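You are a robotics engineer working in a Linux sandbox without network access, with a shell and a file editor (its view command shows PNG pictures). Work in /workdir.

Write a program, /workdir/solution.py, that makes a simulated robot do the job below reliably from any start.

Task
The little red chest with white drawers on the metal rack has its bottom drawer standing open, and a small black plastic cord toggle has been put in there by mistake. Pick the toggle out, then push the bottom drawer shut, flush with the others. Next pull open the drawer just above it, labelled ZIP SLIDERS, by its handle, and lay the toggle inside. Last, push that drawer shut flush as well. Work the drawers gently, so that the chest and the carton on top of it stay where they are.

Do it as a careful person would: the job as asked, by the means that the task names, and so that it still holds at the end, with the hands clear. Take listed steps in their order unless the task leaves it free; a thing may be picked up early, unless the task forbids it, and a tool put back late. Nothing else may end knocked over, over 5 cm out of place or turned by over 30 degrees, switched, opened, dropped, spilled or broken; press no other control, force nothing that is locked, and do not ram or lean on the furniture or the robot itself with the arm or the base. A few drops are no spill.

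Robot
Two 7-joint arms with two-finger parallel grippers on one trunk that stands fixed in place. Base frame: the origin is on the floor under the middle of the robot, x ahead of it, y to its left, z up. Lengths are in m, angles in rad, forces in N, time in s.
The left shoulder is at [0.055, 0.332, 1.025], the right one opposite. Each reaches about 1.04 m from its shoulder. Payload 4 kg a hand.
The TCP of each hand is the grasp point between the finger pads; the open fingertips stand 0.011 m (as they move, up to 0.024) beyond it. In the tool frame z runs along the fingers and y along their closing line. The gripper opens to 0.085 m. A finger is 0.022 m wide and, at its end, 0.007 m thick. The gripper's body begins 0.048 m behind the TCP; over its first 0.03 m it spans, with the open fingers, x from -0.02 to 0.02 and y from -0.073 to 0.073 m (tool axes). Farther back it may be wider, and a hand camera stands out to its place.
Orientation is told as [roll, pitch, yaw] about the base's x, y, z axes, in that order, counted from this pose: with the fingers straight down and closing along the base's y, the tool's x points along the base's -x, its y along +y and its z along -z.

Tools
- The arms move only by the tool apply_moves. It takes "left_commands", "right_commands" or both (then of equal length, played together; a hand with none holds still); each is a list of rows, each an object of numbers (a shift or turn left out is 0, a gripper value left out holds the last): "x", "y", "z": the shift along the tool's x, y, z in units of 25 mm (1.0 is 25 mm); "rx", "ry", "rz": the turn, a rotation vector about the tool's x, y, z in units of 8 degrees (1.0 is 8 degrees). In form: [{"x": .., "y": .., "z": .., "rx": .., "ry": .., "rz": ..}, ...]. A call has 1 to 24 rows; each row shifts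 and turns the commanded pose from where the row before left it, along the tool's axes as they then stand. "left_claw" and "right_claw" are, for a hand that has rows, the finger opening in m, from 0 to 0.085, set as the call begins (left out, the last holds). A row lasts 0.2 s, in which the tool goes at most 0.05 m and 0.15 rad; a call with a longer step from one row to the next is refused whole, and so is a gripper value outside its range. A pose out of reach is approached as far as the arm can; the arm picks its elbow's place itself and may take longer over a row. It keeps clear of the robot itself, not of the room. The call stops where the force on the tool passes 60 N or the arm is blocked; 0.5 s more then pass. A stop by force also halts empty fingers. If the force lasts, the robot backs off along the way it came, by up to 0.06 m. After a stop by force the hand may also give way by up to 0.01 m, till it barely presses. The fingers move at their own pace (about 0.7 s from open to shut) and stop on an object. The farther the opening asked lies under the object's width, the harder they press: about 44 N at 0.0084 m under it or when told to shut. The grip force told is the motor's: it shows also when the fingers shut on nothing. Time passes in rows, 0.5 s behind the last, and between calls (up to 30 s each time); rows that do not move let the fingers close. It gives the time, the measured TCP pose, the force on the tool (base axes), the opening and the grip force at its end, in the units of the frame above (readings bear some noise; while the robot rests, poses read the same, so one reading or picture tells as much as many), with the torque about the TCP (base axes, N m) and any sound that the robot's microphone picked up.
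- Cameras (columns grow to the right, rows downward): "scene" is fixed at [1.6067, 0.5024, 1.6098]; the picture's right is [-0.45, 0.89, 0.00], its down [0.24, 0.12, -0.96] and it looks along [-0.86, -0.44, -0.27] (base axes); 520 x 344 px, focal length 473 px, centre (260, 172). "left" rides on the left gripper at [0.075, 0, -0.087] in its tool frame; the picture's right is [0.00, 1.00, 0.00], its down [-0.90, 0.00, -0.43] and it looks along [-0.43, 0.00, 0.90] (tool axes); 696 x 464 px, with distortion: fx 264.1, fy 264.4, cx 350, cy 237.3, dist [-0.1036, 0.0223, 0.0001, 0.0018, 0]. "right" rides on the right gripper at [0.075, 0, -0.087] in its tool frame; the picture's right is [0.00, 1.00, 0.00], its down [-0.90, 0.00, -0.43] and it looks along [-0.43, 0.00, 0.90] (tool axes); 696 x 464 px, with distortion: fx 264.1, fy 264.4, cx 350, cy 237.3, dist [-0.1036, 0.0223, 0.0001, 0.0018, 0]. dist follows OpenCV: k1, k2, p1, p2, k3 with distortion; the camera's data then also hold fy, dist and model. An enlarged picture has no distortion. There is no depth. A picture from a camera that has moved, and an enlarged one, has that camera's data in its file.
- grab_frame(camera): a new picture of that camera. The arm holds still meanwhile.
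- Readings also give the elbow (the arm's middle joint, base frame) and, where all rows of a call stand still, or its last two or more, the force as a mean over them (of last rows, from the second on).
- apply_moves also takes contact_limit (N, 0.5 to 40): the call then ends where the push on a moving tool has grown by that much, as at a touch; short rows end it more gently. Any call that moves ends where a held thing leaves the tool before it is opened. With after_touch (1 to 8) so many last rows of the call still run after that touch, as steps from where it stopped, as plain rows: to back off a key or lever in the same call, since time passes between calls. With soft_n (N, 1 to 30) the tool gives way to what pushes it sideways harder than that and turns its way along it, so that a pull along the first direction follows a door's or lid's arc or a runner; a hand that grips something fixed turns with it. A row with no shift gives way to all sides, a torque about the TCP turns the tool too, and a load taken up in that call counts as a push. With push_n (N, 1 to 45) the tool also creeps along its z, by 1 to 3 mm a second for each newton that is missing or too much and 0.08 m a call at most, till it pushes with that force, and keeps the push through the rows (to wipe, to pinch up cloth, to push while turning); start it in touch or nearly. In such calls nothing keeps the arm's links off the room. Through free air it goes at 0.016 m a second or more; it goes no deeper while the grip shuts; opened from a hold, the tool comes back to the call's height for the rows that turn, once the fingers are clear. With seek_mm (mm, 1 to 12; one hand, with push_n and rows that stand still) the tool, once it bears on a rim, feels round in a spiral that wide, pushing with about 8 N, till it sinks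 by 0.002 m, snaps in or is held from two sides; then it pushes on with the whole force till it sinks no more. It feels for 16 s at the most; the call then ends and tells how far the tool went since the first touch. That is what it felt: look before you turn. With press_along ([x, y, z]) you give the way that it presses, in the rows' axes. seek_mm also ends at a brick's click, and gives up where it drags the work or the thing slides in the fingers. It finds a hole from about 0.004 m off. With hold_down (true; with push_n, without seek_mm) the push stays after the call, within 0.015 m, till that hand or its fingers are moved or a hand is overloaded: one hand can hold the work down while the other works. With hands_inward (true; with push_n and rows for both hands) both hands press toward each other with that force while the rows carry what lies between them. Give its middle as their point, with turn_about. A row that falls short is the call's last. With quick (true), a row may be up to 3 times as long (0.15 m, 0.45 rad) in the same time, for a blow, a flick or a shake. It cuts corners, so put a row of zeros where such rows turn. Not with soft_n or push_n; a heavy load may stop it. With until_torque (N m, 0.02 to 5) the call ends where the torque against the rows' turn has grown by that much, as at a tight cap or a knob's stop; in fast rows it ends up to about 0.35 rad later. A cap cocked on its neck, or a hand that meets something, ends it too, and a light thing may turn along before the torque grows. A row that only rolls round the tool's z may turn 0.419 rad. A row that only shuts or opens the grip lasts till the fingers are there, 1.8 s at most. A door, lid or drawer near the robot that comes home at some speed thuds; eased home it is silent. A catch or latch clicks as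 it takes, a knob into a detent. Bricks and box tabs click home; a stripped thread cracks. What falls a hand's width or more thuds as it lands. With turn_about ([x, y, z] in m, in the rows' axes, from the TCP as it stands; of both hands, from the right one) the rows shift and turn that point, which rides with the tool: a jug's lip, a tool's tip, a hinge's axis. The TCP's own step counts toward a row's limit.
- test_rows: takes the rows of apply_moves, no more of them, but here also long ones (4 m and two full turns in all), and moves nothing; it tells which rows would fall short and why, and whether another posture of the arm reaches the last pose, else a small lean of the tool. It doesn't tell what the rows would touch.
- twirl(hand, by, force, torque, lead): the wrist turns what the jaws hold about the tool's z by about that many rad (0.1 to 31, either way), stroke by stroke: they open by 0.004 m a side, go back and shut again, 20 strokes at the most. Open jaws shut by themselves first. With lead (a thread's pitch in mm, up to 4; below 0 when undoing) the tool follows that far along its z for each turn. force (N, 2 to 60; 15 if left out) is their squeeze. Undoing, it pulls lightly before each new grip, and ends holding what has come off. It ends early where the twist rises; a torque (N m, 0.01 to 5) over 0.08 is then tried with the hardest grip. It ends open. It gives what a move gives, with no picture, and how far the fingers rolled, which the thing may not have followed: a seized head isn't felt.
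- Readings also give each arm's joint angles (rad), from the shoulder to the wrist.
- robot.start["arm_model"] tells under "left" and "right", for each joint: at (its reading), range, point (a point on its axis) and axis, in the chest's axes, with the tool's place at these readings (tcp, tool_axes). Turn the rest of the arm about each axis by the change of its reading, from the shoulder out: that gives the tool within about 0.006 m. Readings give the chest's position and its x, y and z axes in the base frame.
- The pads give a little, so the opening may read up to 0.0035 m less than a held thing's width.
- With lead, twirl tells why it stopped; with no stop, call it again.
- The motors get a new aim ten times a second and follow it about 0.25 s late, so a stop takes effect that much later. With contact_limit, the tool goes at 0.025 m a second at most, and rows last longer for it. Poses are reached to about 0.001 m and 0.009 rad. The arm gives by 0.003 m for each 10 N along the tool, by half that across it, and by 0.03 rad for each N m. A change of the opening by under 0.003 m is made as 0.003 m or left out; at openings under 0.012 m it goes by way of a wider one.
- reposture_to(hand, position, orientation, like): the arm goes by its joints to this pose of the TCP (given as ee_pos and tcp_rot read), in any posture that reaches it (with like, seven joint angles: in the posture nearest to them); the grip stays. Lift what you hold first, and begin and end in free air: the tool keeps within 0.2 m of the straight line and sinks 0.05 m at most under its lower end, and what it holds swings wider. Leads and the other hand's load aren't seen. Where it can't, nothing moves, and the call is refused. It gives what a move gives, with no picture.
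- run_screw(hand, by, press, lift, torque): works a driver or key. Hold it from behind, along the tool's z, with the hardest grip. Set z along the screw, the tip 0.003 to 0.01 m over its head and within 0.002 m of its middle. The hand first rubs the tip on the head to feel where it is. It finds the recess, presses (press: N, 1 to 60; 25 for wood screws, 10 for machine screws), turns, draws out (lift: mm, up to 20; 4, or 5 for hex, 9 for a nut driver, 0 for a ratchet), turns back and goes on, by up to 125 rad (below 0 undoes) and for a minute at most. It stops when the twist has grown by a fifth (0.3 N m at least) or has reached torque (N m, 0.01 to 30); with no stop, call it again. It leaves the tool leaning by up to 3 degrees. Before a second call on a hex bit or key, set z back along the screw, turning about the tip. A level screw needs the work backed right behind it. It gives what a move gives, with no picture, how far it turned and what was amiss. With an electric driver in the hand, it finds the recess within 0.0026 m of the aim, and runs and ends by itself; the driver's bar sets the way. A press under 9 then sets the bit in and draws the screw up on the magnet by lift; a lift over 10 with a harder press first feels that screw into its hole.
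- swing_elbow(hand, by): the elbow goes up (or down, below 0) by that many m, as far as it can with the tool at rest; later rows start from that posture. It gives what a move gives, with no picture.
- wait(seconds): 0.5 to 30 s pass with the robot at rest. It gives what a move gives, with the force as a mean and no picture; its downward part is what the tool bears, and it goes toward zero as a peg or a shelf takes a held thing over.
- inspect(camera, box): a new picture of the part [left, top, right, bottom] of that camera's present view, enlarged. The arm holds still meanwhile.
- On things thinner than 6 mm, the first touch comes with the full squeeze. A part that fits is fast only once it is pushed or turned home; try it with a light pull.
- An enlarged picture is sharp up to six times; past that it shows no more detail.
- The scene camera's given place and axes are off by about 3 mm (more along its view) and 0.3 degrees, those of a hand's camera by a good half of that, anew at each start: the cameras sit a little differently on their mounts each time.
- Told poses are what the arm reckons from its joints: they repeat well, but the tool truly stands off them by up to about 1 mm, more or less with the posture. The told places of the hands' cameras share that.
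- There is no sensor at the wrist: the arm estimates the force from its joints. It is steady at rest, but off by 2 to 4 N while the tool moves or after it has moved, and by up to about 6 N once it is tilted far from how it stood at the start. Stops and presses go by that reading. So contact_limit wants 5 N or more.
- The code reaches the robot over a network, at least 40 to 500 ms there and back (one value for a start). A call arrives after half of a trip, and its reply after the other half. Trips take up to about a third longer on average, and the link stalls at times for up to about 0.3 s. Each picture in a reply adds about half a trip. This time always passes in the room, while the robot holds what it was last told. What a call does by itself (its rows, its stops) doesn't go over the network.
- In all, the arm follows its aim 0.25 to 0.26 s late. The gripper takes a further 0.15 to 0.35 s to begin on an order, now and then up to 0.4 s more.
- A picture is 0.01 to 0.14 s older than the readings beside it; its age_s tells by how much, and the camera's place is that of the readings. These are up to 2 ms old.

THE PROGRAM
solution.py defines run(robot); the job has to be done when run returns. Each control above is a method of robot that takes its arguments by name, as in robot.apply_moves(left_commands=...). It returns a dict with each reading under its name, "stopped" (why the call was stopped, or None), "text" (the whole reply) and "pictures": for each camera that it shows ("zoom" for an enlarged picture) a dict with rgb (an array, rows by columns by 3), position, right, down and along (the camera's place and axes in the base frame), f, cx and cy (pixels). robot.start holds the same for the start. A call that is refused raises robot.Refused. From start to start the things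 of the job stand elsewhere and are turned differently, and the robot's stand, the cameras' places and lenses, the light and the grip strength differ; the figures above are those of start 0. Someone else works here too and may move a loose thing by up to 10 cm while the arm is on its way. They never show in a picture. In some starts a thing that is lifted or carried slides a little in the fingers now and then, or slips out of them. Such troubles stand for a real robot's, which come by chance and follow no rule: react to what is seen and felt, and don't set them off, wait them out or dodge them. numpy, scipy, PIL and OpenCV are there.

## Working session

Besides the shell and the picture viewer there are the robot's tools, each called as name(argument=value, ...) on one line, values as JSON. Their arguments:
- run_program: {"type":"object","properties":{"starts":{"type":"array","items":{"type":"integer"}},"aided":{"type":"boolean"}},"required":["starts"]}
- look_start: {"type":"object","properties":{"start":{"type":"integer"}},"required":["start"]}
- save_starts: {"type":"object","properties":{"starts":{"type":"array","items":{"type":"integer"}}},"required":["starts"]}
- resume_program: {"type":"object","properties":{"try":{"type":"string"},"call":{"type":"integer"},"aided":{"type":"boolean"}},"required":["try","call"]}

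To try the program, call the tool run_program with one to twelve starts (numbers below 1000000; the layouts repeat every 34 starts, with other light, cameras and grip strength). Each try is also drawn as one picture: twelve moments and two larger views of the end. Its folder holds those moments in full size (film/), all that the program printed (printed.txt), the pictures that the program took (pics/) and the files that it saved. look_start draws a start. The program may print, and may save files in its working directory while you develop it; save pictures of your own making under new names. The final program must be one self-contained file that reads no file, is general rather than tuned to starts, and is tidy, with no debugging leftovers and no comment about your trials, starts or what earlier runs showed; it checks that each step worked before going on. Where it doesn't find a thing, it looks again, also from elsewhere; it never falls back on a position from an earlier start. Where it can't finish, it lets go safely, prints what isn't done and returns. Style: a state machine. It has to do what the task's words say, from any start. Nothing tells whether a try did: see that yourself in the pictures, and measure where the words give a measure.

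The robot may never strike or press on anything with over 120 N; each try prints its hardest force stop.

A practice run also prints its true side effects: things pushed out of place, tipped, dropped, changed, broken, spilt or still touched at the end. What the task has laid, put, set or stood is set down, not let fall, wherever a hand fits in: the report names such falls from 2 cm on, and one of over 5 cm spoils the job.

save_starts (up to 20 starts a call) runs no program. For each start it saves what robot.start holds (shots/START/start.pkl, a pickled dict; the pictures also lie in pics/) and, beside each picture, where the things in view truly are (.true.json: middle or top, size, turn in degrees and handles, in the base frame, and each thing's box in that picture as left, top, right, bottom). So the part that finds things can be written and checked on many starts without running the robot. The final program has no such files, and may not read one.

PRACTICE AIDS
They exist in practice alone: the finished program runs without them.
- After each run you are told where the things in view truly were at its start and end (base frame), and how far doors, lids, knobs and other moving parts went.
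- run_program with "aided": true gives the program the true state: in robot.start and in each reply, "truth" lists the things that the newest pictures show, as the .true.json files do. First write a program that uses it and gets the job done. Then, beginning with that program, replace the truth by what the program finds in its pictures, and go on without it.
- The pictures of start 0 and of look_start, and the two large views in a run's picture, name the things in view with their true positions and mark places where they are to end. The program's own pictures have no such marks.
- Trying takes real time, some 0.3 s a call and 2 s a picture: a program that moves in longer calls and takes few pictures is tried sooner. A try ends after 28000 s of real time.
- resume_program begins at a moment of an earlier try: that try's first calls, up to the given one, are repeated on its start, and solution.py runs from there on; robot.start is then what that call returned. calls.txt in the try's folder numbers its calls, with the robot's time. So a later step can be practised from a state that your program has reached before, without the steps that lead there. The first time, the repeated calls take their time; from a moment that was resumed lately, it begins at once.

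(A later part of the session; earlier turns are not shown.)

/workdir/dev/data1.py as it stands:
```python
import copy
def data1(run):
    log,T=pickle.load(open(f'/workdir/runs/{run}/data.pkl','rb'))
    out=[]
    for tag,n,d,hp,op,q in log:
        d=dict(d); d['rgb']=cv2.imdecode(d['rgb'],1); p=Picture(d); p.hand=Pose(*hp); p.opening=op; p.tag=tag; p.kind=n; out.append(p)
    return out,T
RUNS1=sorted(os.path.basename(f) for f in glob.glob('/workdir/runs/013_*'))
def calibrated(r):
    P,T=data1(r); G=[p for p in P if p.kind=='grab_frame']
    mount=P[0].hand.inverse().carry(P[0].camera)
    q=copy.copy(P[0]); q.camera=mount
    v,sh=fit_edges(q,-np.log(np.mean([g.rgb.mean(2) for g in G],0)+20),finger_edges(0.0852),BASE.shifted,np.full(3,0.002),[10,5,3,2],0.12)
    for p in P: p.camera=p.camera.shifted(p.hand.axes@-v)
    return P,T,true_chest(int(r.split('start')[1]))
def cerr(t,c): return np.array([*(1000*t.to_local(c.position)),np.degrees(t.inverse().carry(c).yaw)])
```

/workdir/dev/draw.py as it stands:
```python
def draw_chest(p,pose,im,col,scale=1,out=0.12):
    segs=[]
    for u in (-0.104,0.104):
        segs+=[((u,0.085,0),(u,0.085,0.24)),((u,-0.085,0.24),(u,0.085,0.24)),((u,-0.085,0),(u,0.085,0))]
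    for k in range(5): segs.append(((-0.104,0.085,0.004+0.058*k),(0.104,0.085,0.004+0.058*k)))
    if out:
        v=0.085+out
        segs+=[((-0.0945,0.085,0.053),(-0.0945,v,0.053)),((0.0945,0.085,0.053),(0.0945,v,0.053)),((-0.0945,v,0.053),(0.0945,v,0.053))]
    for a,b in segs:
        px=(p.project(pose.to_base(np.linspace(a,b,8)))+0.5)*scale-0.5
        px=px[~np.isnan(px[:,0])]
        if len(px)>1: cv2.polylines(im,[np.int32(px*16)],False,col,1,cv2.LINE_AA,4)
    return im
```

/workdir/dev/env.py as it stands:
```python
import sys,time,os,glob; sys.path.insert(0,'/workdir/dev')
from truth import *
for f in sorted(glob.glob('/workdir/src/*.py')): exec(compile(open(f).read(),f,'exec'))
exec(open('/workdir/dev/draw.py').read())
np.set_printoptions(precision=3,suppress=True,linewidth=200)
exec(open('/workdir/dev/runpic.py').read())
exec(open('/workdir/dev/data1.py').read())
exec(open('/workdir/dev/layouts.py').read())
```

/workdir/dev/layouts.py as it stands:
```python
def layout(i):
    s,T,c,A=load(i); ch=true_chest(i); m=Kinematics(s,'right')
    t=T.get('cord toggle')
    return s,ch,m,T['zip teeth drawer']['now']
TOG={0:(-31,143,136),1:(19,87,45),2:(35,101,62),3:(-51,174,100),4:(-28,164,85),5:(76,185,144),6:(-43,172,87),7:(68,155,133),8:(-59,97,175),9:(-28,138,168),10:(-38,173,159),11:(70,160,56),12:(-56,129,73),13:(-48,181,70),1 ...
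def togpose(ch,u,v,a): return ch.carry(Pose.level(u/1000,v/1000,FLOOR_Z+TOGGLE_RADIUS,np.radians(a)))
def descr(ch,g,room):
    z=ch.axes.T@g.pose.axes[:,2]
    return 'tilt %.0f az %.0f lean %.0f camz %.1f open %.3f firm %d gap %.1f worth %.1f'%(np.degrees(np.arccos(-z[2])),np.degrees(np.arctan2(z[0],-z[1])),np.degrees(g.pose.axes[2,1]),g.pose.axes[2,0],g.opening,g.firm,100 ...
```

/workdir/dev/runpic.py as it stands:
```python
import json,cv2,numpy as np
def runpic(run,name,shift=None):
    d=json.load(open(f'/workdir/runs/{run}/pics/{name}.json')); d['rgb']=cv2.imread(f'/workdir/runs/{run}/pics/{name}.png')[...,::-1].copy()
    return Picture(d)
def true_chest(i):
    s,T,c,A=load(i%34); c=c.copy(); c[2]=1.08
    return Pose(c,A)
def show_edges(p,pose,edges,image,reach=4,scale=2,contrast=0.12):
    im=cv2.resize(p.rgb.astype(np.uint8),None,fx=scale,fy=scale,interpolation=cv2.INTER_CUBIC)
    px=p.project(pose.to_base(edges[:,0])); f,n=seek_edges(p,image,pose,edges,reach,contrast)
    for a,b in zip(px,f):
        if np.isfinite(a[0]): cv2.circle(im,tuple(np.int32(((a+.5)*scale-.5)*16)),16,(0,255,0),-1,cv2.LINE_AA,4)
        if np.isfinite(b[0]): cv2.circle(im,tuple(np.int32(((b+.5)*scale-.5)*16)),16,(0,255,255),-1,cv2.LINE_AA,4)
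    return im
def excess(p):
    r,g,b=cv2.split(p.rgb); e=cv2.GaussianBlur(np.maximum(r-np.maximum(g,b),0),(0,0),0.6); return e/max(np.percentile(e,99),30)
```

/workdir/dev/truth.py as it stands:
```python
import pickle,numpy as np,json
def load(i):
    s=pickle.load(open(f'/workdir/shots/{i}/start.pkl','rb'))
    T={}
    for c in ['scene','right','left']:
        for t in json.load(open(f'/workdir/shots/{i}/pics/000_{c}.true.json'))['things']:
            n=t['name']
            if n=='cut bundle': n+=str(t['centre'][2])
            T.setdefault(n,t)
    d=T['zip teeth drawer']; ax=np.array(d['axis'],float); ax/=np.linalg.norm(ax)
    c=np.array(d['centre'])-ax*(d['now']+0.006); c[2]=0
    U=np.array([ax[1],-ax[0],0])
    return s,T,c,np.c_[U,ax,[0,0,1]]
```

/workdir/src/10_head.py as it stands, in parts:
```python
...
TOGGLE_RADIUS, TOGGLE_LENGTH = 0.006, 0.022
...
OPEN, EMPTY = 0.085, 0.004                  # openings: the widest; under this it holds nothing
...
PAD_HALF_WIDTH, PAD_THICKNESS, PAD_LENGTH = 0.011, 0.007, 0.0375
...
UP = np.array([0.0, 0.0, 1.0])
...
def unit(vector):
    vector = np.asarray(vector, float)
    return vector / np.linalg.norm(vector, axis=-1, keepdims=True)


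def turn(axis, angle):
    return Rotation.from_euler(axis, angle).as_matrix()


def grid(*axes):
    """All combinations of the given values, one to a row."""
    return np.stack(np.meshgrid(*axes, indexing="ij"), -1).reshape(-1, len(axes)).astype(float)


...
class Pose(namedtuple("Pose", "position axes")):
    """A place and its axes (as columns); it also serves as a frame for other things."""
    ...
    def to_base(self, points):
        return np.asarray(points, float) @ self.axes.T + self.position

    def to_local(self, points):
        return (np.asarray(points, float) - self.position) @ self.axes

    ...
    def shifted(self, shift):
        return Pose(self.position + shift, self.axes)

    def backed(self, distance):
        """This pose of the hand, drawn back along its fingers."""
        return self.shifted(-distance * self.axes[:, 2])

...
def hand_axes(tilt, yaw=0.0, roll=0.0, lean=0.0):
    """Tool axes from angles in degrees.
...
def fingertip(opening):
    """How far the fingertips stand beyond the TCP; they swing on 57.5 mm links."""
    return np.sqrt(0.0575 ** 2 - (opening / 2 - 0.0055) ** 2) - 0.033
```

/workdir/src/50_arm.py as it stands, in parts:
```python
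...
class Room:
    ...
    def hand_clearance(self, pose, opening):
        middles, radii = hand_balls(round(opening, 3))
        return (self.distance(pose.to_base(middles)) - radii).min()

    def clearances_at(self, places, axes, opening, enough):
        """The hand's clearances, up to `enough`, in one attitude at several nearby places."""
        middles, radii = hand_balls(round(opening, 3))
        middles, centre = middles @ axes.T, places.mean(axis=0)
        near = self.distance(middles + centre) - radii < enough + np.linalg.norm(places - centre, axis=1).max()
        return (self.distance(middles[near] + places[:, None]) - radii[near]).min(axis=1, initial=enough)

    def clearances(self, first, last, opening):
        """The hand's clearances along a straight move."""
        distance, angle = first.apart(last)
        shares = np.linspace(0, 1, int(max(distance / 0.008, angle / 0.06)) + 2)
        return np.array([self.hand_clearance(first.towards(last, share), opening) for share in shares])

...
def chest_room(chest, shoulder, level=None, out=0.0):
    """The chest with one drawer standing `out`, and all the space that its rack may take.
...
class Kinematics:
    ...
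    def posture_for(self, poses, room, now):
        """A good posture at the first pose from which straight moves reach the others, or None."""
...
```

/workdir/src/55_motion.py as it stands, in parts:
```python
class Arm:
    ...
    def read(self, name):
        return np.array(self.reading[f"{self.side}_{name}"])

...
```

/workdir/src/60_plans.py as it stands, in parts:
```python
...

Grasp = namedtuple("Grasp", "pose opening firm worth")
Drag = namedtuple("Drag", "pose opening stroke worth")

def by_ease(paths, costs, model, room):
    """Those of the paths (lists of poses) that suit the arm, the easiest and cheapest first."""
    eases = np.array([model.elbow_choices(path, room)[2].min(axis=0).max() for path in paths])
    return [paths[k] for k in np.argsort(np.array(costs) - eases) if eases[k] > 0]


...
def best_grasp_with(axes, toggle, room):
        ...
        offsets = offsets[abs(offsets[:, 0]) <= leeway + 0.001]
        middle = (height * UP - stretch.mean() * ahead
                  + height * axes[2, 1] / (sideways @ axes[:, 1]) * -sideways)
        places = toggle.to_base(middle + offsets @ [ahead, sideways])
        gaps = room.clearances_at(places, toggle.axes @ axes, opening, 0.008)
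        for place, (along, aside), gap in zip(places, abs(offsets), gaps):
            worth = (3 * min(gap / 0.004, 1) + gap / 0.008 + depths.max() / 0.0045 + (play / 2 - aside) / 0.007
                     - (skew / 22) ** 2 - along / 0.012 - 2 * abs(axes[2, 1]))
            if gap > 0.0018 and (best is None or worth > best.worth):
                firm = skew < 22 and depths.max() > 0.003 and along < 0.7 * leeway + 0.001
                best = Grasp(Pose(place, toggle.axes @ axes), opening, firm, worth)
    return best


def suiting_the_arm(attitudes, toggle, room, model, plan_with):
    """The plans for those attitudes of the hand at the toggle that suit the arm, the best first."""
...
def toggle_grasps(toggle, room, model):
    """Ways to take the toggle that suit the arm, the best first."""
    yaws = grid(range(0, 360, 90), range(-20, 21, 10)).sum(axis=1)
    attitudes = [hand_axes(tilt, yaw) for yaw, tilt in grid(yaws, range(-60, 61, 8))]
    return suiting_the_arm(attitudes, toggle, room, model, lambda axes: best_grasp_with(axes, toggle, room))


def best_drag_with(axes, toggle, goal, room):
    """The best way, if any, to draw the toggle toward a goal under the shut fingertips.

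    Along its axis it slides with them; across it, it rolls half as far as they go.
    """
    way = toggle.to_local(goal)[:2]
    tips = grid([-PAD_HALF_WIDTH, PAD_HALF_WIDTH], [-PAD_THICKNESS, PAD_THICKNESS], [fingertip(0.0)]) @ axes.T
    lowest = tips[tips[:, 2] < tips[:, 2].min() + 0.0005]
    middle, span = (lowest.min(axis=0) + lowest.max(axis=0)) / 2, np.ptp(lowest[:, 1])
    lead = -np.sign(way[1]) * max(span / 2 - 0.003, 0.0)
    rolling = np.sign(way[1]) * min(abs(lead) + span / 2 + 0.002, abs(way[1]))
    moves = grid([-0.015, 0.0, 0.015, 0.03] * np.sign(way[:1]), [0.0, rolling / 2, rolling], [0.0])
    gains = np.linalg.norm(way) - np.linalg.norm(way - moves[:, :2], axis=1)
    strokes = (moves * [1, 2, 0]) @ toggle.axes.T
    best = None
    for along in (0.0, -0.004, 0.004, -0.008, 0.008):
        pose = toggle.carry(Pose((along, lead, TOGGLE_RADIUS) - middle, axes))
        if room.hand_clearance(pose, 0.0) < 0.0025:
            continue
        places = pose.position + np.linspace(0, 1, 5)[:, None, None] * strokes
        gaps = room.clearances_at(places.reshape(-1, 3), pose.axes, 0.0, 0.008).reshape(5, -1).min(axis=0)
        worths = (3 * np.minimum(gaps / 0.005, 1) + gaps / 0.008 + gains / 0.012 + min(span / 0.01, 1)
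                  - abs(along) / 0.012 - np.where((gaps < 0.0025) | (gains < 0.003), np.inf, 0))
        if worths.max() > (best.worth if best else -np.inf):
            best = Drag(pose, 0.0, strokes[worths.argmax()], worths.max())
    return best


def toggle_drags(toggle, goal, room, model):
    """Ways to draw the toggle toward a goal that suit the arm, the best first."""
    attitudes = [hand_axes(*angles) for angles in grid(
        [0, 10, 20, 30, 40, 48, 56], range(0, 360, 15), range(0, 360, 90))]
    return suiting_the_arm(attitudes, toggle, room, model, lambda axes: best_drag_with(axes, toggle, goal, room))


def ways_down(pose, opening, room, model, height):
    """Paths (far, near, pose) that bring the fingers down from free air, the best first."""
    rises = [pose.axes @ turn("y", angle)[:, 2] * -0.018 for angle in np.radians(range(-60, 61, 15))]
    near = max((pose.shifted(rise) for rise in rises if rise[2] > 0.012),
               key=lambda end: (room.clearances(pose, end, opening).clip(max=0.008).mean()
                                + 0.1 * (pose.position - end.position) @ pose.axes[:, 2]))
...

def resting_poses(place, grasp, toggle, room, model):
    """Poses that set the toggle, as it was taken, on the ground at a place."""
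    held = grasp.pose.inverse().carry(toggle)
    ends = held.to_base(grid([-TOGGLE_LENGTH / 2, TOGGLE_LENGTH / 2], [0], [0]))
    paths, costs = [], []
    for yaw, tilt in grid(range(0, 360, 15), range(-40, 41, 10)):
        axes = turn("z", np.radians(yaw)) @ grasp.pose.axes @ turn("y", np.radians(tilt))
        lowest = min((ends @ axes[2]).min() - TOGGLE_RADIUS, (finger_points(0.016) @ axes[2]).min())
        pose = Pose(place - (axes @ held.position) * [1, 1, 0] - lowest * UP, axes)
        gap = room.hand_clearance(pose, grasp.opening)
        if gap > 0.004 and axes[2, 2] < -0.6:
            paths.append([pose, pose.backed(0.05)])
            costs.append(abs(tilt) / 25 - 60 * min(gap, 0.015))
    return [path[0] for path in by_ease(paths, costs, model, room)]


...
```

run_program(starts=[23,32,5,21], aided=true)

```text
start 23: the program ran to its end; ended at 314 s after 173 calls; force stops 0; side effects: none; picture: runs/016_start23/film.png
truly, at the start (base frame, m): cord toggle middle [0.532, -0.477, 1.099], turned 83.0 degrees; zip teeth drawer middle [0.6, -0.476, 1.102], slid to 0.12 (shut 0.0, open 0.128); zip sliders drawer middle [0.6, -0.596, 1.16], slid to 0.0 (shut 0.0, open 0.128); cut bundle middle [0.18, -0.505, 1.125], turned -95.0 degrees; cut bundle middle [0.18, -0.505, 1.095], turned -90.0 degrees; pattern block middle [0.36, -0.595, 1.19], turned -180.0 degrees; zip pullers drawer middle [0.6, -0.596, 1.276], slid to 0.0 (shut 0.0, open 0.128); zip ends drawer middle [0.6, -0.596, 1.218], slid to 0.0 (shut 0.0, open 0.128); sealed carton middle [0.59, -0.602, 1.37], turned -180.0 degrees; little chest middle [0.6, -0.602, 1.2], turned -180.0 degrees
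truly, at the end (base frame, m): cord toggle middle [0.599, -0.575, 1.157], turned 113.0 degrees; zip teeth drawer middle [0.6, -0.595, 1.102], slid to 0.0 (shut 0.0, open 0.128); zip sliders drawer middle [0.6, -0.595, 1.16], slid to 0.0 (shut 0.0, open 0.128); zip ends drawer middle [0.6, -0.595, 1.218], slid to 0.0 (shut 0.0, open 0.128); zip pullers drawer middle [0.6, -0.595, 1.276], slid to 0.0 (shut 0.0, open 0.128); little chest middle [0.6, -0.601, 1.2], turned -179.0 degrees; sealed carton middle [0.591, -0.601, 1.37], turned -179.0 degrees; pattern block middle [0.36, -0.595, 1.19], turned -180.0 degrees; cut bundle middle [0.18, -0.505, 1.125], turned -95.0 degrees; cut bundle middle [0.18, -0.505, 1.095], turned -90.0 degrees; label basket middle [0.6, -0.635, 0.92], turned -180.0 degrees; bag of cords middle [0.56, -0.558, 1.61], turned -180.0 degrees
truly, parts that move: zip teeth drawer slides from 0 (shut) to 128 (open) mm: 120 at the start, -0 to 120 on the way, 0 at the end; zip sliders drawer slides from 0 (shut) to 128 (open) mm: 0 at the start, 0 to 116 on the way, 0 at the end; zip pullers drawer slides from 0 (shut) to 128 (open) mm: 0 at the start, 0 to 0 on the way, 0 at the end; zip ends drawer slides from 0 (shut) to 128 (open) mm: 0 at the start, 0 to 0 on the way, 0 at the end

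  chest share 1.00 err [0.5, -0.7, -1.4] yaw 0.39
  out 119.2 true 0.12 
find_toggle #15 t=28
  toggle [-68.4, 124.3] 173 err [-0.6, 0.4, -0.6] -0 tilt 0
take_toggle #19 t=32
drag_toggle #20 t=34
  shut to 0.0
  plan tilt 30 az -22 xz 0.0 yz -0.5 open 0.000 gap 7.9 stroke [-30.0, -9.7] [31.0, 6.0]
look_at_chest #34 t=68
  chest share 0.98 err [0.2, -0.8, -1.3] yaw 0.32
  out 119.3 true 0.12 
find_toggle #39 t=75
  toggle [-36.2, 130.6] 173 err [-0.8, 0.2, -0.7] 0 tilt 0
take_toggle #43 t=80
  plan tilt 28 az -7 xz -0.5 yz 0.0 open 0.036 gap 10.7
  shut to 22.0
lay_toggle #57 t=112
    stop#61 stopped in row 15 (right hand): the force on the tool changed by as much as was asked; the [0.6, -1.1, 3.7]
  touch 5.9 table z 0.7500
find_toggle #64 t=131
  toggle none at [-128.0, 199.0, 6.0] true [-0.1, -0.1, 7.1]
  toggle [-0.7, 0.8] 150 err [-0.6, 0.9, -1.1] -0 tilt 0
shut_drawer #72 t=142
  shut to 0.0
  chest share 0.98 err [0.2, -0.4, -1.5] yaw 0.38
  out 118.5 true 0.12 
  drive 116.5 F [-2.3  1.4  1.6]
    short#85 3.1 0.004 [-2.19 -1.24 -1.36  1.44 -0.21  1.16 -1.12]
  chest share 0.73 err [-0.1, -1.2, -1.2] yaw 0.55
  out 4.8 true 0.0053 
  drive 8.5 F [-2.8  1.2 -0.7]
  chest share 0.94 err [0.1, -1.0, -1.0] yaw 0.45
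  out -0.4 true 0.0 
open_drawer #96 t=175
  shut to 6.1
    short#103 3.0 0.006 [-2.22 -1.47 -1.25  1.16 -0.12  1.33 -2.8 ]
  drive 118.0 F [ 0.1 -9.7  2.9]
    short#107 4.1 0.004 [-2.2  -1.48 -1.24  1.04 -0.12  1.48 -2.81]
  chest share 0.97 err [-0.0, -0.3, -0.9] yaw 0.31
  out 114.7 true 0.116 
find_toggle #112 t=207
  toggle none at [-128.0, 199.0, 6.0] true [-0.1, -0.1, 7.1]
  toggle [-0.6, 0.7] 150 err [-0.5, 0.7, -1.1] -0 tilt 0
take_toggle #119 t=217
  plan tilt 28 az -30 xz -0.5 yz 0.0 open 0.036 gap 32.3
    stop#129 stopped in row 19 (right hand): the force on the tool changed by as much as was asked; the [0.0, -2.6, 2.0]
  touch -1.1 table z 0.7559
  shut to 22.0
lay_toggle #133 t=249
find_toggle #141 t=267
  toggle [-0.4, 140.3] 23 err [-0.9, -0.1, -1.4] 0 tilt 0
shut_drawer #150 t=282
  shut to 0.0
  chest share 1.00 err [0.1, -0.9, -1.6] yaw 0.35
  out 115.0 true 0.116 
  drive 113.0 F [-0.1  0.1  0.6]
  chest share 0.74 err [-0.1, -1.4, -1.6] yaw 0.24
  out 3.2 true 0.0037 
    short#167 3.2 0.003 [-2.25 -0.87 -1.74  1.4   0.34  1.14 -1.42]
  drive 6.9 F [-1.3  2.7  0.7]
  chest share 0.91 err [0.0, -0.6, -1.1] yaw 0.31
  out -0.8 true 0.0 
Done: the toggle lies in the ZIP SLIDERS drawer, and both drawers are shut.
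cpu 18

start 32: the program ran to its end; ended at 67 s after 37 calls; force stops 0; side effects: none; picture: runs/016_start32/film.png
truly, at the start (base frame, m): cord toggle middle [0.555, -0.434, 1.099], turned -52.0 degrees; zip teeth drawer middle [0.593, -0.404, 1.102], slid to 0.12 (shut 0.0, open 0.128); zip sliders drawer middle [0.593, -0.524, 1.16], slid to 0.0 (shut 0.0, open 0.128); pattern block middle [0.31, -0.595, 1.19], turned -180.0 degrees; cut bundle middle [0.13, -0.505, 1.125], turned -95.0 degrees; cut bundle middle [0.13, -0.505, 1.095], turned -90.0 degrees; zip pullers drawer middle [0.593, -0.524, 1.276], slid to 0.0 (shut 0.0, open 0.128); zip ends drawer middle [0.593, -0.524, 1.218], slid to 0.0 (shut 0.0, open 0.128); sealed carton middle [0.583, -0.53, 1.37], turned -180.0 degrees; little chest middle [0.593, -0.53, 1.2], turned -180.0 degrees; bag of cords middle [0.51, -0.558, 1.61], turned -180.0 degrees
truly, at the end (base frame, m): cord toggle middle [0.619, -0.441, 1.099], turned -54.0 degrees; zip teeth drawer middle [0.593, -0.404, 1.102], slid to 0.12 (shut 0.0, open 0.128); zip sliders drawer middle [0.593, -0.524, 1.16], slid to 0.0 (shut 0.0, open 0.128); zip ends drawer middle [0.593, -0.524, 1.218], slid to 0.0 (shut 0.0, open 0.128); little chest middle [0.593, -0.53, 1.2], turned -180.0 degrees; zip pullers drawer middle [0.593, -0.524, 1.276], slid to 0.0 (shut 0.0, open 0.128); sealed carton middle [0.583, -0.53, 1.37], turned -180.0 degrees; pattern block middle [0.31, -0.595, 1.19], turned -180.0 degrees; label basket middle [0.55, -0.635, 0.92], turned -180.0 degrees; label box middle [0.883, -0.615, 1.175], turned 180.0 degrees
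truly, parts that move: zip teeth drawer slides from 0 (shut) to 128 (open) mm: 120 at the start, 120 to 120 on the way, 120 at the end; zip sliders drawer slides from 0 (shut) to 128 (open) mm: 0 at the start, 0 to 0 on the way, 0 at the end; zip pullers drawer slides from 0 (shut) to 128 (open) mm: 0 at the start, 0 to 0 on the way, 0 at the end; zip ends drawer slides from 0 (shut) to 128 (open) mm: 0 at the start, 0 to 0 on the way, 0 at the end
find_table #0 t=0
make_room #0 t=0
find_chest #7 t=18
  search 2.99 err [-1.6, -0.1, 0.0] yaw -1.24
  chest share 0.98 err [-0.4, 0.1, -0.3] yaw 0.08
look_at_chest #12 t=25
  chest share 0.98 err [0.6, -0.2, -0.7] yaw 0.55
  out 118.8 true 0.12 
find_toggle #15 t=28
  toggle [-38.1, 94.7] 38 err [0.5, 0.5, -0.6] -0 tilt 0
take_toggle #19 t=32
drag_toggle #20 t=35
  shut to 0.0
  plan tilt 48 az 8 xz 0.7 yz 0.0 open 0.000 gap 5.6 stroke [30.0, 12.0] [16.3, 27.9]
look_at_chest #28 t=54
  chest share 0.97 err [0.4, -0.1, -0.8] yaw 0.50
  out 119.0 true 0.12 
find_toggle #31 t=57
  toggle [26.1, 88.3] 36 err [0.7, 0.8, -0.3] -0 tilt 0
take_toggle #35 t=62
drag_toggle #36 t=65
  shut to 0.0
Stopped: the fingers cannot get at the toggle. Not done: take the toggle out; shut the bottom drawer; open the ZIP SLIDERS drawer; lay the toggle in it; shut the ZIP SLIDERS drawer.
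cpu 9

start 5: the program ran to its end; ended at 411 s after 202 calls; force stops 0; side effects: none; picture: runs/016_start5/film.png
truly, at the start (base frame, m): cord toggle middle [0.167, -0.585, 1.099], turned 9.0 degrees; zip teeth drawer middle [0.072, -0.573, 1.102], slid to 0.12 (shut 0.0, open 0.128); zip sliders drawer middle [-0.013, -0.657, 1.16], slid to 0.0 (shut 0.0, open 0.128); zip pullers drawer middle [-0.013, -0.657, 1.276], slid to 0.0 (shut 0.0, open 0.128); zip ends drawer middle [-0.013, -0.657, 1.218], slid to 0.0 (shut 0.0, open 0.128)
truly, at the end (base frame, m): cord toggle middle [0.001, -0.645, 1.157], turned 48.0 degrees; zip teeth drawer middle [-0.013, -0.657, 1.102], slid to 0.0 (shut 0.0, open 0.128); zip sliders drawer middle [-0.012, -0.657, 1.16], slid to 0.0005 (shut 0.0, open 0.128); zip ends drawer middle [-0.013, -0.657, 1.218], slid to 0.0 (shut 0.0, open 0.128); zip pullers drawer middle [-0.013, -0.657, 1.276], slid to 0.0 (shut 0.0, open 0.128); little chest middle [-0.017, -0.661, 1.2], turned 135.0 degrees; sealed carton middle [-0.024, -0.655, 1.37], turned 135.0 degrees; pattern block middle [-0.202, -0.569, 1.19], turned 135.0 degrees; cut bundle middle [-0.265, -0.378, 1.125], turned -140.0 degrees; cut bundle middle [-0.265, -0.378, 1.095], turned -135.0 degrees
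truly, parts that move: zip teeth drawer slides from 0 (shut) to 128 (open) mm: 120 at the start, -0 to 120 on the way, 0 at the end; zip sliders drawer slides from 0 (shut) to 128 (open) mm: 0 at the start, 0 to 117.6 on the way, 0.5 at the end; zip pullers drawer slides from 0 (shut) to 128 (open) mm: 0 at the start, 0 to 0 on the way, 0 at the end; zip ends drawer slides from 0 (shut) to 128 (open) mm: 0 at the start, 0 to 0 on the way, 0 at the end
-23.1, -2.8]
look_at_chest #40 t=74
  chest share 0.95 err [1.4, 0.3, 0.2] yaw 0.21
  out 118.9 true 0.12 
find_toggle #44 t=79
  toggle none at [-74.0, 57.9, 6.0] true [52.7, 180.4, 5.9]
  toggle [53.3, 180.5] 144 err [0.6, 0.1, 0.1] -1 tilt 0
take_toggle #49 t=85
drag_toggle #50 t=89
  shut to 0.0
  plan tilt 10 az 24 xz -0.2 yz -0.0 open 0.000 gap 8.9 stroke [15.0, 22.2] [-25.3, -9.0]
    short#63 3.8 0.005 [-2.58 -0.48 -0.68  1.55  2.84 -1.78 -0.1 ]
look_at_chest #63 t=129
  chest share 1.00 err [1.1, 0.6, 0.1] yaw 0.21
  out 118.4 true 0.1199 
find_toggle #71 t=147
  toggle [28.1, 171.8] 144 err [0.3, -0.3, 0.2] -0 tilt 0
take_toggle #75 t=153
  plan tilt 12 az -26 xz -0.2 yz 0.0 open 0.038 gap 2.0
  shut to 22.0
lay_toggle #88 t=184
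    stop#95 stopped in row 14 (right hand): the force on the tool changed by as much as was asked; the [1.9, 0.7, -2.7]
  touch 6.3 table z 0.7500
find_toggle #98 t=210
  toggle none at [-135.0, 197.0, 6.0] true [-5.3, 2.8, 6.7]
  toggle none at [-120.0, 166.0, 6.0] true [-5.3, 2.8, 6.7]
  toggle [-6.5, 1.1] 169 err [-1.2, -1.7, -0.7] 0 tilt 0
shut_drawer #104 t=215
  shut to 0.0
  chest share 1.00 err [1.3, 0.3, 0.6] yaw 0.42
  out 119.0 true 0.1199 
  drive 117.0 F [ 0.8 -0.7 -2.7]
  chest share 0.74 err [1.3, 0.0, 0.9] yaw 0.32
  out 5.4 true 0.0062 
  drive 9.1 F [-0.6 -1.5 -2. ]
  chest share 0.88 err [0.4, 0.8, 0.9] yaw 0.28
  out -1.1 true 0.0 
open_drawer #130 t=263
  shut to 6.0
  drive 118.0 F [-0.8 -7.5  1.3]
  chest share 1.00 err [-0.2, 1.1, 1.0] yaw -0.35
  out 116.2 true 0.1176 
find_toggle #144 t=294
  toggle none at [-135.0, 199.0, 6.0] true [-5.3, 2.8, 6.7]
  toggle none at [-117.0, 163.0, 6.0] true [-5.3, 2.8, 6.7]
  toggle [-6.3, 1.5] 169 err [-1.0, -1.3, -0.7] -0 tilt 0
take_toggle #152 t=305
  plan tilt 4 az 169 xz -0.1 yz 0.0 open 0.036 gap 32.4
    stop#158 stopped in row 17 (right hand): the force on the tool changed by as much as was asked; the [0.4, 2.2, -0.3]
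  touch -1.3 table z 0.7563
  shut to 22.0
lay_toggle #162 t=333
find_toggle #172 t=356
  toggle [0.7, 139.7] 4 err [0.1, 0.6, 0.4] 1 tilt 0
shut_drawer #181 t=374
  shut to 0.0
  chest share 1.00 err [-0.1, 1.1, 1.4] yaw -0.26
  out 116.2 true 0.1176 
  drive 114.2 F [ 1.  -2.5 -2.3]
  chest share 0.76 err [0.5, 0.7, 1.6] yaw -0.08
  out 5.6 true 0.0065 
  drive 9.3 F [-0.5 -1.1  0.1]
  chest share 0.93 err [0.3, 0.6, 1.6] yaw -0.06
  out -0.4 true 0.0005 
Done: the toggle lies in the ZIP SLIDERS drawer, and both drawers are shut.
cpu 23

start 21: the program crashed; ended at 49 s after 26 calls; force stops 0; side effects: none; picture: runs/016_start21/film.png
truly, at the start (base frame, m): cord toggle middle [0.493, -0.501, 1.099], turned -66.0 degrees; zip teeth drawer middle [0.5, -0.467, 1.102], slid to 0.12 (shut 0.0, open 0.128); zip sliders drawer middle [0.5, -0.587, 1.16], slid to 0.0 (shut 0.0, open 0.128); pattern block middle [0.26, -0.595, 1.19], turned -180.0 degrees; cut bundle middle [0.08, -0.505, 1.125], turned -95.0 degrees; cut bundle middle [0.08, -0.505, 1.095], turned -90.0 degrees; zip pullers drawer middle [0.5, -0.587, 1.276], slid to 0.0 (shut 0.0, open 0.128); zip ends drawer middle [0.5, -0.587, 1.218], slid to 0.0 (shut 0.0, open 0.128); sealed carton middle [0.49, -0.593, 1.37], turned -180.0 degrees; little chest middle [0.5, -0.593, 1.2], turned -180.0 degrees
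truly, at the end (base frame, m): cord toggle middle [0.493, -0.501, 1.099], turned -66.0 degrees; zip teeth drawer middle [0.5, -0.467, 1.102], slid to 0.12 (shut 0.0, open 0.128); zip sliders drawer middle [0.5, -0.587, 1.16], slid to 0.0 (shut 0.0, open 0.128); zip ends drawer middle [0.5, -0.587, 1.218], slid to 0.0 (shut 0.0, open 0.128); little chest middle [0.5, -0.593, 1.2], turned -180.0 degrees; zip pullers drawer middle [0.5, -0.587, 1.276], slid to 0.0 (shut 0.0, open 0.128); sealed carton middle [0.49, -0.593, 1.37], turned -180.0 degrees; pattern block middle [0.26, -0.595, 1.19], turned -180.0 degrees; label basket middle [0.5, -0.635, 0.92], turned -180.0 degrees; cut bundle middle [0.08, -0.505, 1.125], turned -95.0 degrees; cut bundle middle [0.08, -0.505, 1.095], turned -90.0 degrees; label box middle [0.79, -0.678, 1.175], turned 180.0 degrees
truly, parts that move: zip teeth drawer slides from 0 (shut) to 128 (open) mm: 120 at the start, 120 to 120 on the way, 120 at the end; zip sliders drawer slides from 0 (shut) to 128 (open) mm: 0 at the start, 0 to 0 on the way, 0 at the end; zip pullers drawer slides from 0 (shut) to 128 (open) mm: 0 at the start, 0 to 0 on the way, 0 at the end; zip ends drawer slides from 0 (shut) to 128 (open) mm: 0 at the start, 0 to 0 on the way, 0 at the end
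find_table #0 t=0
make_room #0 t=0
find_chest #10 t=24
  search 3.13 err [-1.4, 1.6, 0.0] yaw -0.09
  chest share 0.92 err [0.6, -0.1, -0.8] yaw 0.58
look_at_chest #17 t=38
  chest share 0.90 err [-0.9, 0.5, -1.0] yaw -0.29
  out 117.6 true 0.12 
find_toggle #20 t=41
  toggle [-6.9, 89.3] 24 err [-0.4, -0.9, -1.1] -0 tilt 0
take_toggle #24 t=45
drag_toggle #25 t=47
  shut to 0.0
Traceback (most recent call last):
  File "solution.py", line 1472, in run
    _run(R())
    ~~~~^^^^^
  File "solution.py", line 1398, in run
    state = state()
  File "solution.py", line 1442, in g
    return f(self)
  File "solution.py", line 1290, in drag_toggle
    drag, path = self.enter_plan(toggle_drags(self.toggle, goal, self.room, self.hand.model))
                 ~~~~~~~~~~~~~~~^^^^^^^^^^^^^^^^^^^^^^^^^^^^^^^^^^^^^^^^^^^^^^^^^^^^^^^^^^^^^
  File "solution.py", line 1433, in g
    r=f(*a,**k); after(r,*a,**k); return r
  File "solution.py", line 1257, in enter_plan
    path = self.hand.enter_any(ways_down(plan.pose, plan.opening, room, model, self.headroom)[:3], room)
                               ~~~~~~~~~^^^^^^^^^^^^^^^^^^^^^^^^^^^^^^^^^^^^^^^^^^^^^^^^^^^^^
  File "solution.py", line 1014, in ways_down
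    near = max((pose.shifted(rise) for rise in rises if rise[2] > 0.012),
ValueError: max() iterable argument is empty
```

View /workdir/runs/016_start23/film.png

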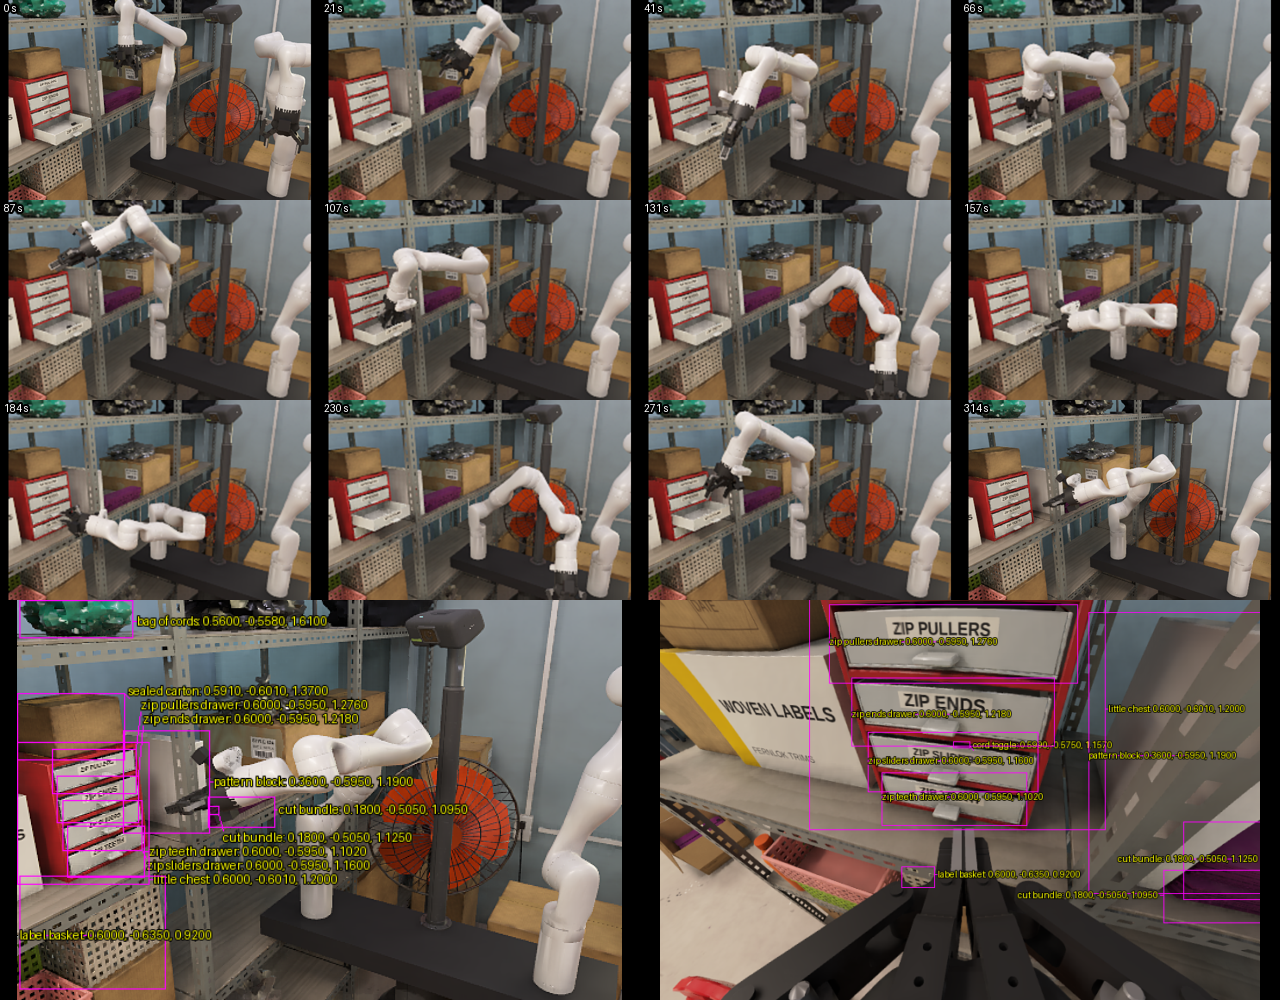

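```bash
cd /workdir && sed -n 96,112p runs/016_start23/calls.txt | cut -c1-330; ls runs/016_start23
```

```text
96 175.1 s inspect
97 176.8 s apply_moves
98 180.5 s reposture_to
99 182.4 s reposture_to
100 184.3 s reposture_to
101 186.9 s apply_moves
102 188.7 s apply_moves
103 194.2 s apply_moves
104 195.6 s apply_moves
105 196.9 s apply_moves
106 198.9 s apply_moves
107 200.3 s apply_moves
108 202.5 s reposture_to
109 204.5 s reposture_to
110 206.8 s reposture_to
111 206.9 s grab_frame
112 207.1 s inspect
calls.txt
film
film.png
pics
printed.txt
solution.py
```

```bash
cd /workdir && python - <<'EOF'
p='src/60_plans.py'; s=open(p).read()
a=s.index('def best_drag_with'); b=s.index('def resting_poses')
s=s[:a]+'''def best_drag_with(axes, toggle, goal, room):
    """The best way, if any, to draw the toggle toward a goal under the lowest edge of the shut fingertips."""
    way = (goal - toggle.position) * [1, 1, 0]
    strokes = np.array([length * turn("z", bearing) @ unit(way) for length, bearing in grid(
        [0.008, 0.016, 0.028, 0.045], np.radians(range(-60, 61, 20)))])
    gains = np.linalg.norm(way) - np.linalg.norm(way - strokes, axis=1)
    corners = grid([-PAD_HALF_WIDTH, PAD_HALF_WIDTH], [-PAD_THICKNESS, PAD_THICKNESS], [fingertip(0.0)]) @ axes.T
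    edge = corners[corners[:, 2] < corners[:, 2].min() + 0.0005]
    half = (edge[-1] - edge[0]) / 2
    offsets = grid([0.0, -0.004, 0.004, -0.008, 0.008], [0.0, -0.6, 0.6])   # along the toggle, along the edge
    places = toggle.to_base([0, 0, TOGGLE_RADIUS] - edge.mean(axis=0) + offsets @ [[1, 0, 0], half])
    gaps = room.clearances_at(places, toggle.axes @ axes, 0.0, 0.008)
    merits = min(abs(half[1]) / 0.005, 1) - abs(offsets) @ [100, 0.5]
    chosen = np.argmax(merits + 4 * np.minimum(gaps / 0.005, 1))
    if gaps[chosen] < LEAST_GAP:
        return None
    pose = Pose(places[chosen], toggle.axes @ axes)
    passed = pose.position + np.linspace(0, 1, 5)[:, None, None] * strokes
    gaps = room.clearances_at(passed.reshape(-1, 3), pose.axes, 0.0, 0.008).reshape(5, -1).min(axis=0)
    worths = np.where((gaps > LEAST_GAP) & (gains > 0.003),
                      4 * np.minimum(gaps / 0.005, 1) + gaps / 0.008 + gains / 0.015, -np.inf)
    return Drag(pose, 0.0, strokes[worths.argmax()], worths.max() + merits[chosen]) if worths.max() > 0 else None


def toggle_drags(toggle, goal, room, model):
    """Ways to draw the toggle toward a goal that suit the arm, the best first."""
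    attitudes = [hand_axes(*angles) for angles in grid(
        [0, 10, 20, 30, 38, 44, 50, 55, 60], range(0, 360, 10), range(0, 360, 90))]
    return suiting_the_arm(attitudes, toggle, room, model, lambda axes: best_drag_with(axes, toggle, goal, room))


def ways_down(pose, opening, room, model, height):
    """Paths (far, near, pose) that bring the fingers down from free air, the best first."""
    sideways = unit(pose.axes[:, 1] * [1, 1, 0])
    ways = [UP + slant * turn("z", bearing) @ sideways
            for slant, bearing in np.vstack([[0, 0], grid([0.3, 0.6, 1.0, 1.5], np.radians(range(0, 360, 45)))])]
    near = max((pose.shifted(0.013 * way) for way in ways if opening < EMPTY or abs(way @ sideways) < 0.01),
               key=lambda end: (room.clearances(pose, end, opening).clip(max=0.008).mean()
                                + 0.001 * unit(pose.position - end.position) @ pose.axes[:, 2]))
    paths, costs = [], []
    for way in ways:
        far = near.shifted((height + 0.005) * way)
        gaps = room.clearances(near, far, opening)
        if gaps[-1] > 0.015 and gaps.min() > min(gaps[0], 0.004) - 0.0005:
            paths.append([far, near, pose])
            costs.append(1.5 * unit(way) @ pose.axes[:, 2] - 150 * gaps.clip(max=0.012).mean())
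    return by_ease(paths, costs, model, room)


'''+s[b:]
s=s.replace("if gap > 0.0018 and","if gap > LEAST_GAP and").replace("\nGrasp = namedtuple","LEAST_GAP = 0.002                           # between the hand and the chest\n\nGrasp = namedtuple")
open(p,'w').write(s)
EOF
cat > /tmp/t4.py <<'EOF'
exec(open('/workdir/dev/env.py').read())
cases=[(i,TOG[i]) for i in (1,5,8,16,21,23,25,28,31,32)]+[(2,c) for c in [(0,86,0),(-78,87,0),(78,87,0),(84,190,90),(-79,195,0),(0,86,90),(26,86,36)]]+[(8,(84,190,90)),(8,(70,90,0))]
for i,(u,v,a) in cases[int(sys.argv[1])::2]:
    s,ch,m,out=layout(i); t0=time.time()
    room=chest_room(ch,m.shoulder,0,out); tg=togpose(ch,u,v,a); line='%2d %s'%(i,(u,v,a))
    def ok(L):
        for k,g in enumerate(L[:25]):
            for path in ways_down(g.pose,g.opening,room,m,0.05)[:3]:
                if m.posture_for(path,room,m.rest) is not None: return k,g
        return len(L),None
    for k in range(5):
        n,g=ok([g for g in toggle_grasps(tg,room,m) if g.firm])
        if g: line+='\n     %d '%n+descr(ch,g,room); break
        n,d=ok(toggle_drags(tg,ch.to_base((0,0.145,0.019)),room,m))
        if not d: line+='\n     NO DRAG %d'%n; break
        z=ch.axes.T@d.pose.axes[:,2]
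        line+='\n     %d drag tilt %.0f az %.0f xz %.1f yz %.1f gap %.1f move %s'%(n,np.degrees(np.arccos(-z[2])),np.degrees(np.arctan2(z[0],-z[1])),*d.pose.axes[2,:2],1000*room.hand_clearance(d.pose,0),(1000*d.stroke@ch.axes).round()[:2])
        tg=tg.shifted(d.stroke)
    print(line,'%.0fs'%(time.time()-t0),flush=True)
EOF
(python /tmp/t4.py 0 > /tmp/o0 & python /tmp/t4.py 1 > /tmp/o1; wait); cat /tmp/o0 /tmp/o1
```

```text
 1 (19, 87, 45)
     10 drag tilt 44 az -5 xz 0.0 yz -0.7 gap 2.4 move [5. 6.]
     0 drag tilt 50 az -5 xz -0.8 yz -0.0 gap 5.4 move [-19.  41.]
     0 tilt 36 az 45 lean 0 camz 0.6 open 0.036 firm 1 gap 7.9 worth 6.7 9s
 8 (-59, 97, 175)
     0 drag tilt 38 az 5 xz -0.6 yz -0.0 gap 6.5 move [35. 28.]
     0 tilt 44 az 5 lean 0 camz 0.7 open 0.038 firm 1 gap 10.5 worth 6.4 3s
21 (-7, 92, 24)
     NO DRAG 14 6s
25 (-67, 187, 28)
     0 drag tilt 10 az 68 xz -0.0 yz 0.2 gap 7.6 move [ 38. -24.]
     0 tilt 12 az 18 lean 0 camz -0.2 open 0.038 firm 1 gap 7.5 worth 6.2 13s
31 (-72, 91, 106)
     0 drag tilt 38 az -14 xz -0.6 yz -0.0 gap 4.8 move [36. 27.]
     0 tilt 28 az 16 lean 0 camz -0.5 open 0.026 firm 1 gap 5.2 worth 6.4 4s
 2 (0, 86, 0)
     NO DRAG 6 3s
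 2 (78, 87, 0)
     2 drag tilt 55 az 50 xz -0.0 yz 0.8 gap 3.6 move [-36.  27.]
     0 tilt 36 az 10 lean 0 camz -0.6 open 0.038 firm 1 gap 5.8 worth 6.3 4s
 2 (-79, 195, 0)
     0 tilt 4 az -80 lean 0 camz -0.1 open 0.030 firm 1 gap 3.9 worth 5.1 1s
 2 (26, 86, 36)
     2 drag tilt 38 az -4 xz 0.0 yz -0.6 gap 3.4 move [-11.  26.]
     0 tilt 52 az 26 lean 0 camz -0.8 open 0.038 firm 1 gap 5.7 worth 6.0 4s
 8 (70, 90, 0)
     0 drag tilt 55 az 40 xz -0.0 yz 0.8 gap 5.6 move [-22.  17.]
     0 tilt 44 az 20 lean 0 camz 0.7 open 0.039 firm 1 gap 2.3 worth 3.7 3s
 5 (76, 185, 144)
     0 drag tilt 10 az 14 xz 0.0 yz -0.2 gap 5.3 move [-40. -21.]
     0 tilt 12 az -26 lean 0 camz -0.2 open 0.038 firm 1 gap 4.6 worth 5.6 7s
16 (-29, 187, 1)
     2 drag tilt 20 az -29 xz -0.3 yz -0.0 gap 4.5 move [ 26. -37.]
     0 tilt 20 az 1 lean 0 camz -0.3 open 0.036 firm 1 gap 15.3 worth 6.8 7s
23 (-68, 125, 173)
     2 drag tilt 30 az -17 xz 0.0 yz -0.5 gap 8.9 move [43. 13.]
     0 tilt 28 az -7 lean 0 camz -0.5 open 0.036 firm 1 gap 15.3 worth 6.8 6s
28 (0, 88, 27)
     NO DRAG 8 4s
32 (-38, 96, 38)
     0 drag tilt 55 az 8 xz -0.8 yz -0.0 gap 5.5 move [28. 36.]
     0 tilt 36 az 38 lean 0 camz -0.6 open 0.036 firm 1 gap 7.5 worth 6.7 5s
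 2 (-78, 87, 0)
     2 drag tilt 55 az -10 xz 0.0 yz -0.8 gap 5.6 move [28. -2.]
     7 drag tilt 50 az -20 xz 0.0 yz -0.8 gap 4.2 move [14.  8.]
     0 drag tilt 50 az 20 xz -0.0 yz 0.8 gap 6.9 move [8. 2.]
     0 tilt 44 az -0 lean 0 camz -0.7 open 0.036 firm 1 gap 3.5 worth 5.6 13s
 2 (84, 190, 90)
     0 tilt 12 az 80 lean 0 camz 0.2 open 0.038 firm 1 gap 2.6 worth 4.1 1s
 2 (0, 86, 90)
     1 drag tilt 60 az 50 xz -0.0 yz 0.9 gap 3.2 move [ 0. 16.]
     0 tilt 44 az -0 lean 0 camz -0.7 open 0.026 firm 1 gap 8.3 worth 6.5 4s
 8 (84, 190, 90)
     NO DRAG 0 2s
```

```bash
cd /workdir && cat > /tmp/t5.py <<'EOF'
exec(open('/workdir/dev/env.py').read())
for i,(u,v,a) in [(21,TOG[21]),(28,TOG[28]),(2,(0,86,0))]:
    s,ch,m,out=layout(i); room=chest_room(ch,m.shoulder,0,out); tg=togpose(ch,u,v,a)
    print(i,ch.to_local(m.shoulder))
    for d in toggle_drags(tg,ch.to_base((0,0.145,0.019)),room,m)[:8]:
        z=ch.axes.T@d.pose.axes[:,2]
        W=ways_down(d.pose,0.0,room,m,0.05)
        print('  tilt %.0f az %.0f xz %.1f yz %.1f gap %.1f move %s'%(np.degrees(np.arccos(-z[2])),np.degrees(np.arctan2(z[0],-z[1])),*d.pose.axes[2,:2],1000*room.hand_clearance(d.pose,0),(1000*d.stroke@ch.axes).round()[:2]),len(W),(1000*room.clearances(d.pose,d.pose.backed(0.12),0.0)).round())
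EOF
python /tmp/t5.py
```

```text
21 [-0.44   0.263 -0.055]
  tilt 55 az 34 xz -0.0 yz 0.8 gap 4.3 move [-2.  8.] 0 [ 4.  6.  4.  0. -1. -1.  4.  8. 13. 14. 14. 15. 17. 20. 24. 29. 34.]
  tilt 60 az -36 xz 0.0 yz -0.9 gap 4.5 move [7. 3.] 0 [ 5.  7.  3. -1. -1. -1. -1. -1.  0.  4.  9. 13. 18. 23. 27. 31. 32.]
  tilt 60 az -36 xz -0.0 yz 0.9 gap 4.5 move [7. 3.] 0 [ 5.  7.  3. -1. -1. -1. -1. -1.  0.  4.  9. 13. 18. 23. 27. 31. 32.]
  tilt 60 az 44 xz -0.0 yz 0.9 gap 4.3 move [1. 8.] 0 [ 4.  3. -1. -0. -1. -1. -1. -1.  1.  3.  3.  3.  6. 11. 15. 20. 25.]
  tilt 60 az 34 xz -0.0 yz 0.9 gap 4.8 move [7. 3.] 0 [ 5.  7.  3. -1. -1. -1. -1. -1.  1.  6. 10. 15. 19. 24. 28. 31. 32.]
  tilt 55 az 44 xz -0.0 yz 0.8 gap 3.7 move [-2.  8.] 0 [ 4.  5.  1. -1. -1. -1.  3.  3.  3.  3.  3.  3.  3.  4.  7. 11. 16.]
  tilt 55 az 24 xz -0.0 yz 0.8 gap 3.6 move [-4.  7.] 0 [ 4.  6.  0. -1. -1. -1.  4.  8. 13. 18. 22. 27. 31. 36. 38. 39. 41.]
  tilt 55 az -26 xz 0.0 yz -0.8 gap 3.8 move [7. 3.] 0 [ 4.  1. -1. -1. -1.  1.  6. 11. 16. 21. 25. 30. 35. 35. 37. 40.]
28 [-0.54   0.323 -0.055]
  tilt 60 az -23 xz 0.0 yz -0.9 gap 3.1 move [7. 4.] 0 [ 3.  2. -1. -1. -1. -1. -1. -1.  2.  7. 11. 16. 20. 25. 27. 28. 30.]
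  tilt 60 az -23 xz -0.0 yz 0.9 gap 3.1 move [7. 4.] 0 [ 3.  2. -1. -1. -1. -1. -1. -1.  2.  7. 11. 16. 20. 25. 27. 28. 30.]
  tilt 60 az 37 xz -0.0 yz 0.9 gap 2.7 move [-10.  12.] 0 [ 3.  7.  6.  1. -1. -1. -1. -1.  0.  4.  9. 10. 10. 10. 13. 16. 21.]
  tilt 55 az -23 xz 0.0 yz -0.8 gap 3.3 move [5. 6.] 0 [ 3.  5. -1. -1. -1.  1.  6. 11. 15. 20. 25. 30. 35. 38. 38. 41.]
  tilt 55 az -23 xz -0.0 yz 0.8 gap 3.3 move [5. 6.] 0 [ 3.  5. -1. -1. -1.  1.  6. 11. 15. 20. 25. 30. 35. 38. 38. 41.]
  tilt 60 az 17 xz 0.0 yz -0.9 gap 2.3 move [-7.  4.] 0 [ 2.  1. -1. -1. -0. -1. -1. -1.  3.  7. 12. 16. 21. 26. 27. 27. 30.]
  tilt 60 az 17 xz -0.0 yz 0.9 gap 2.3 move [-7.  4.] 0 [ 2.  1. -1. -1. -0. -1. -1. -1.  3.  7. 12. 16. 21. 26. 27. 27. 30.]
  tilt 60 az 27 xz -0.0 yz 0.9 gap 2.5 move [-5.  6.] 0 [ 2.  4. -1. -1. -0. -1. -1. -1.  2.  6. 10. 15. 20. 24. 29. 29. 30.]
2 [-0.54   0.247 -0.055]
  tilt 60 az 40 xz -0.0 yz 0.9 gap 2.8 move [ 0. 16.] 0 [ 3. -1. -1. -1. -1. -1. -1. -1.  0.  5.  9. 14. 18. 23. 25. 27. 30.]
  tilt 60 az 30 xz -0.0 yz 0.9 gap 3.1 move [0. 8.] 0 [ 3.  6.  5. -0. -0. -1. -1. -1.  0.  5.  9. 14. 18. 23. 27. 32. 33.]
  tilt 60 az 20 xz 0.0 yz -0.9 gap 2.0 move [-7.  4.] 0 [ 2.  2. -1. -1. -0. -1. -1. -1.  2.  7. 11. 16. 21. 25. 27. 28. 30.]
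  tilt 60 az 20 xz -0.0 yz 0.9 gap 2.0 move [-7.  4.] 0 [ 2.  2. -1. -1. -0. -1. -1. -1.  2.  7. 11. 16. 21. 25. 27. 28. 30.]
  tilt 60 az -20 xz 0.0 yz -0.9 gap 2.0 move [7. 4.] 0 [ 2.  2. -1. -1. -0. -1. -1. -1.  2.  7. 11. 16. 21. 25. 27. 28. 30.]
  tilt 60 az -20 xz -0.0 yz 0.9 gap 2.0 move [7. 4.] 0 [ 2.  2. -1. -1. -0. -1. -1. -1.  2.  7. 11. 16. 21. 25. 27. 28. 30.]
```

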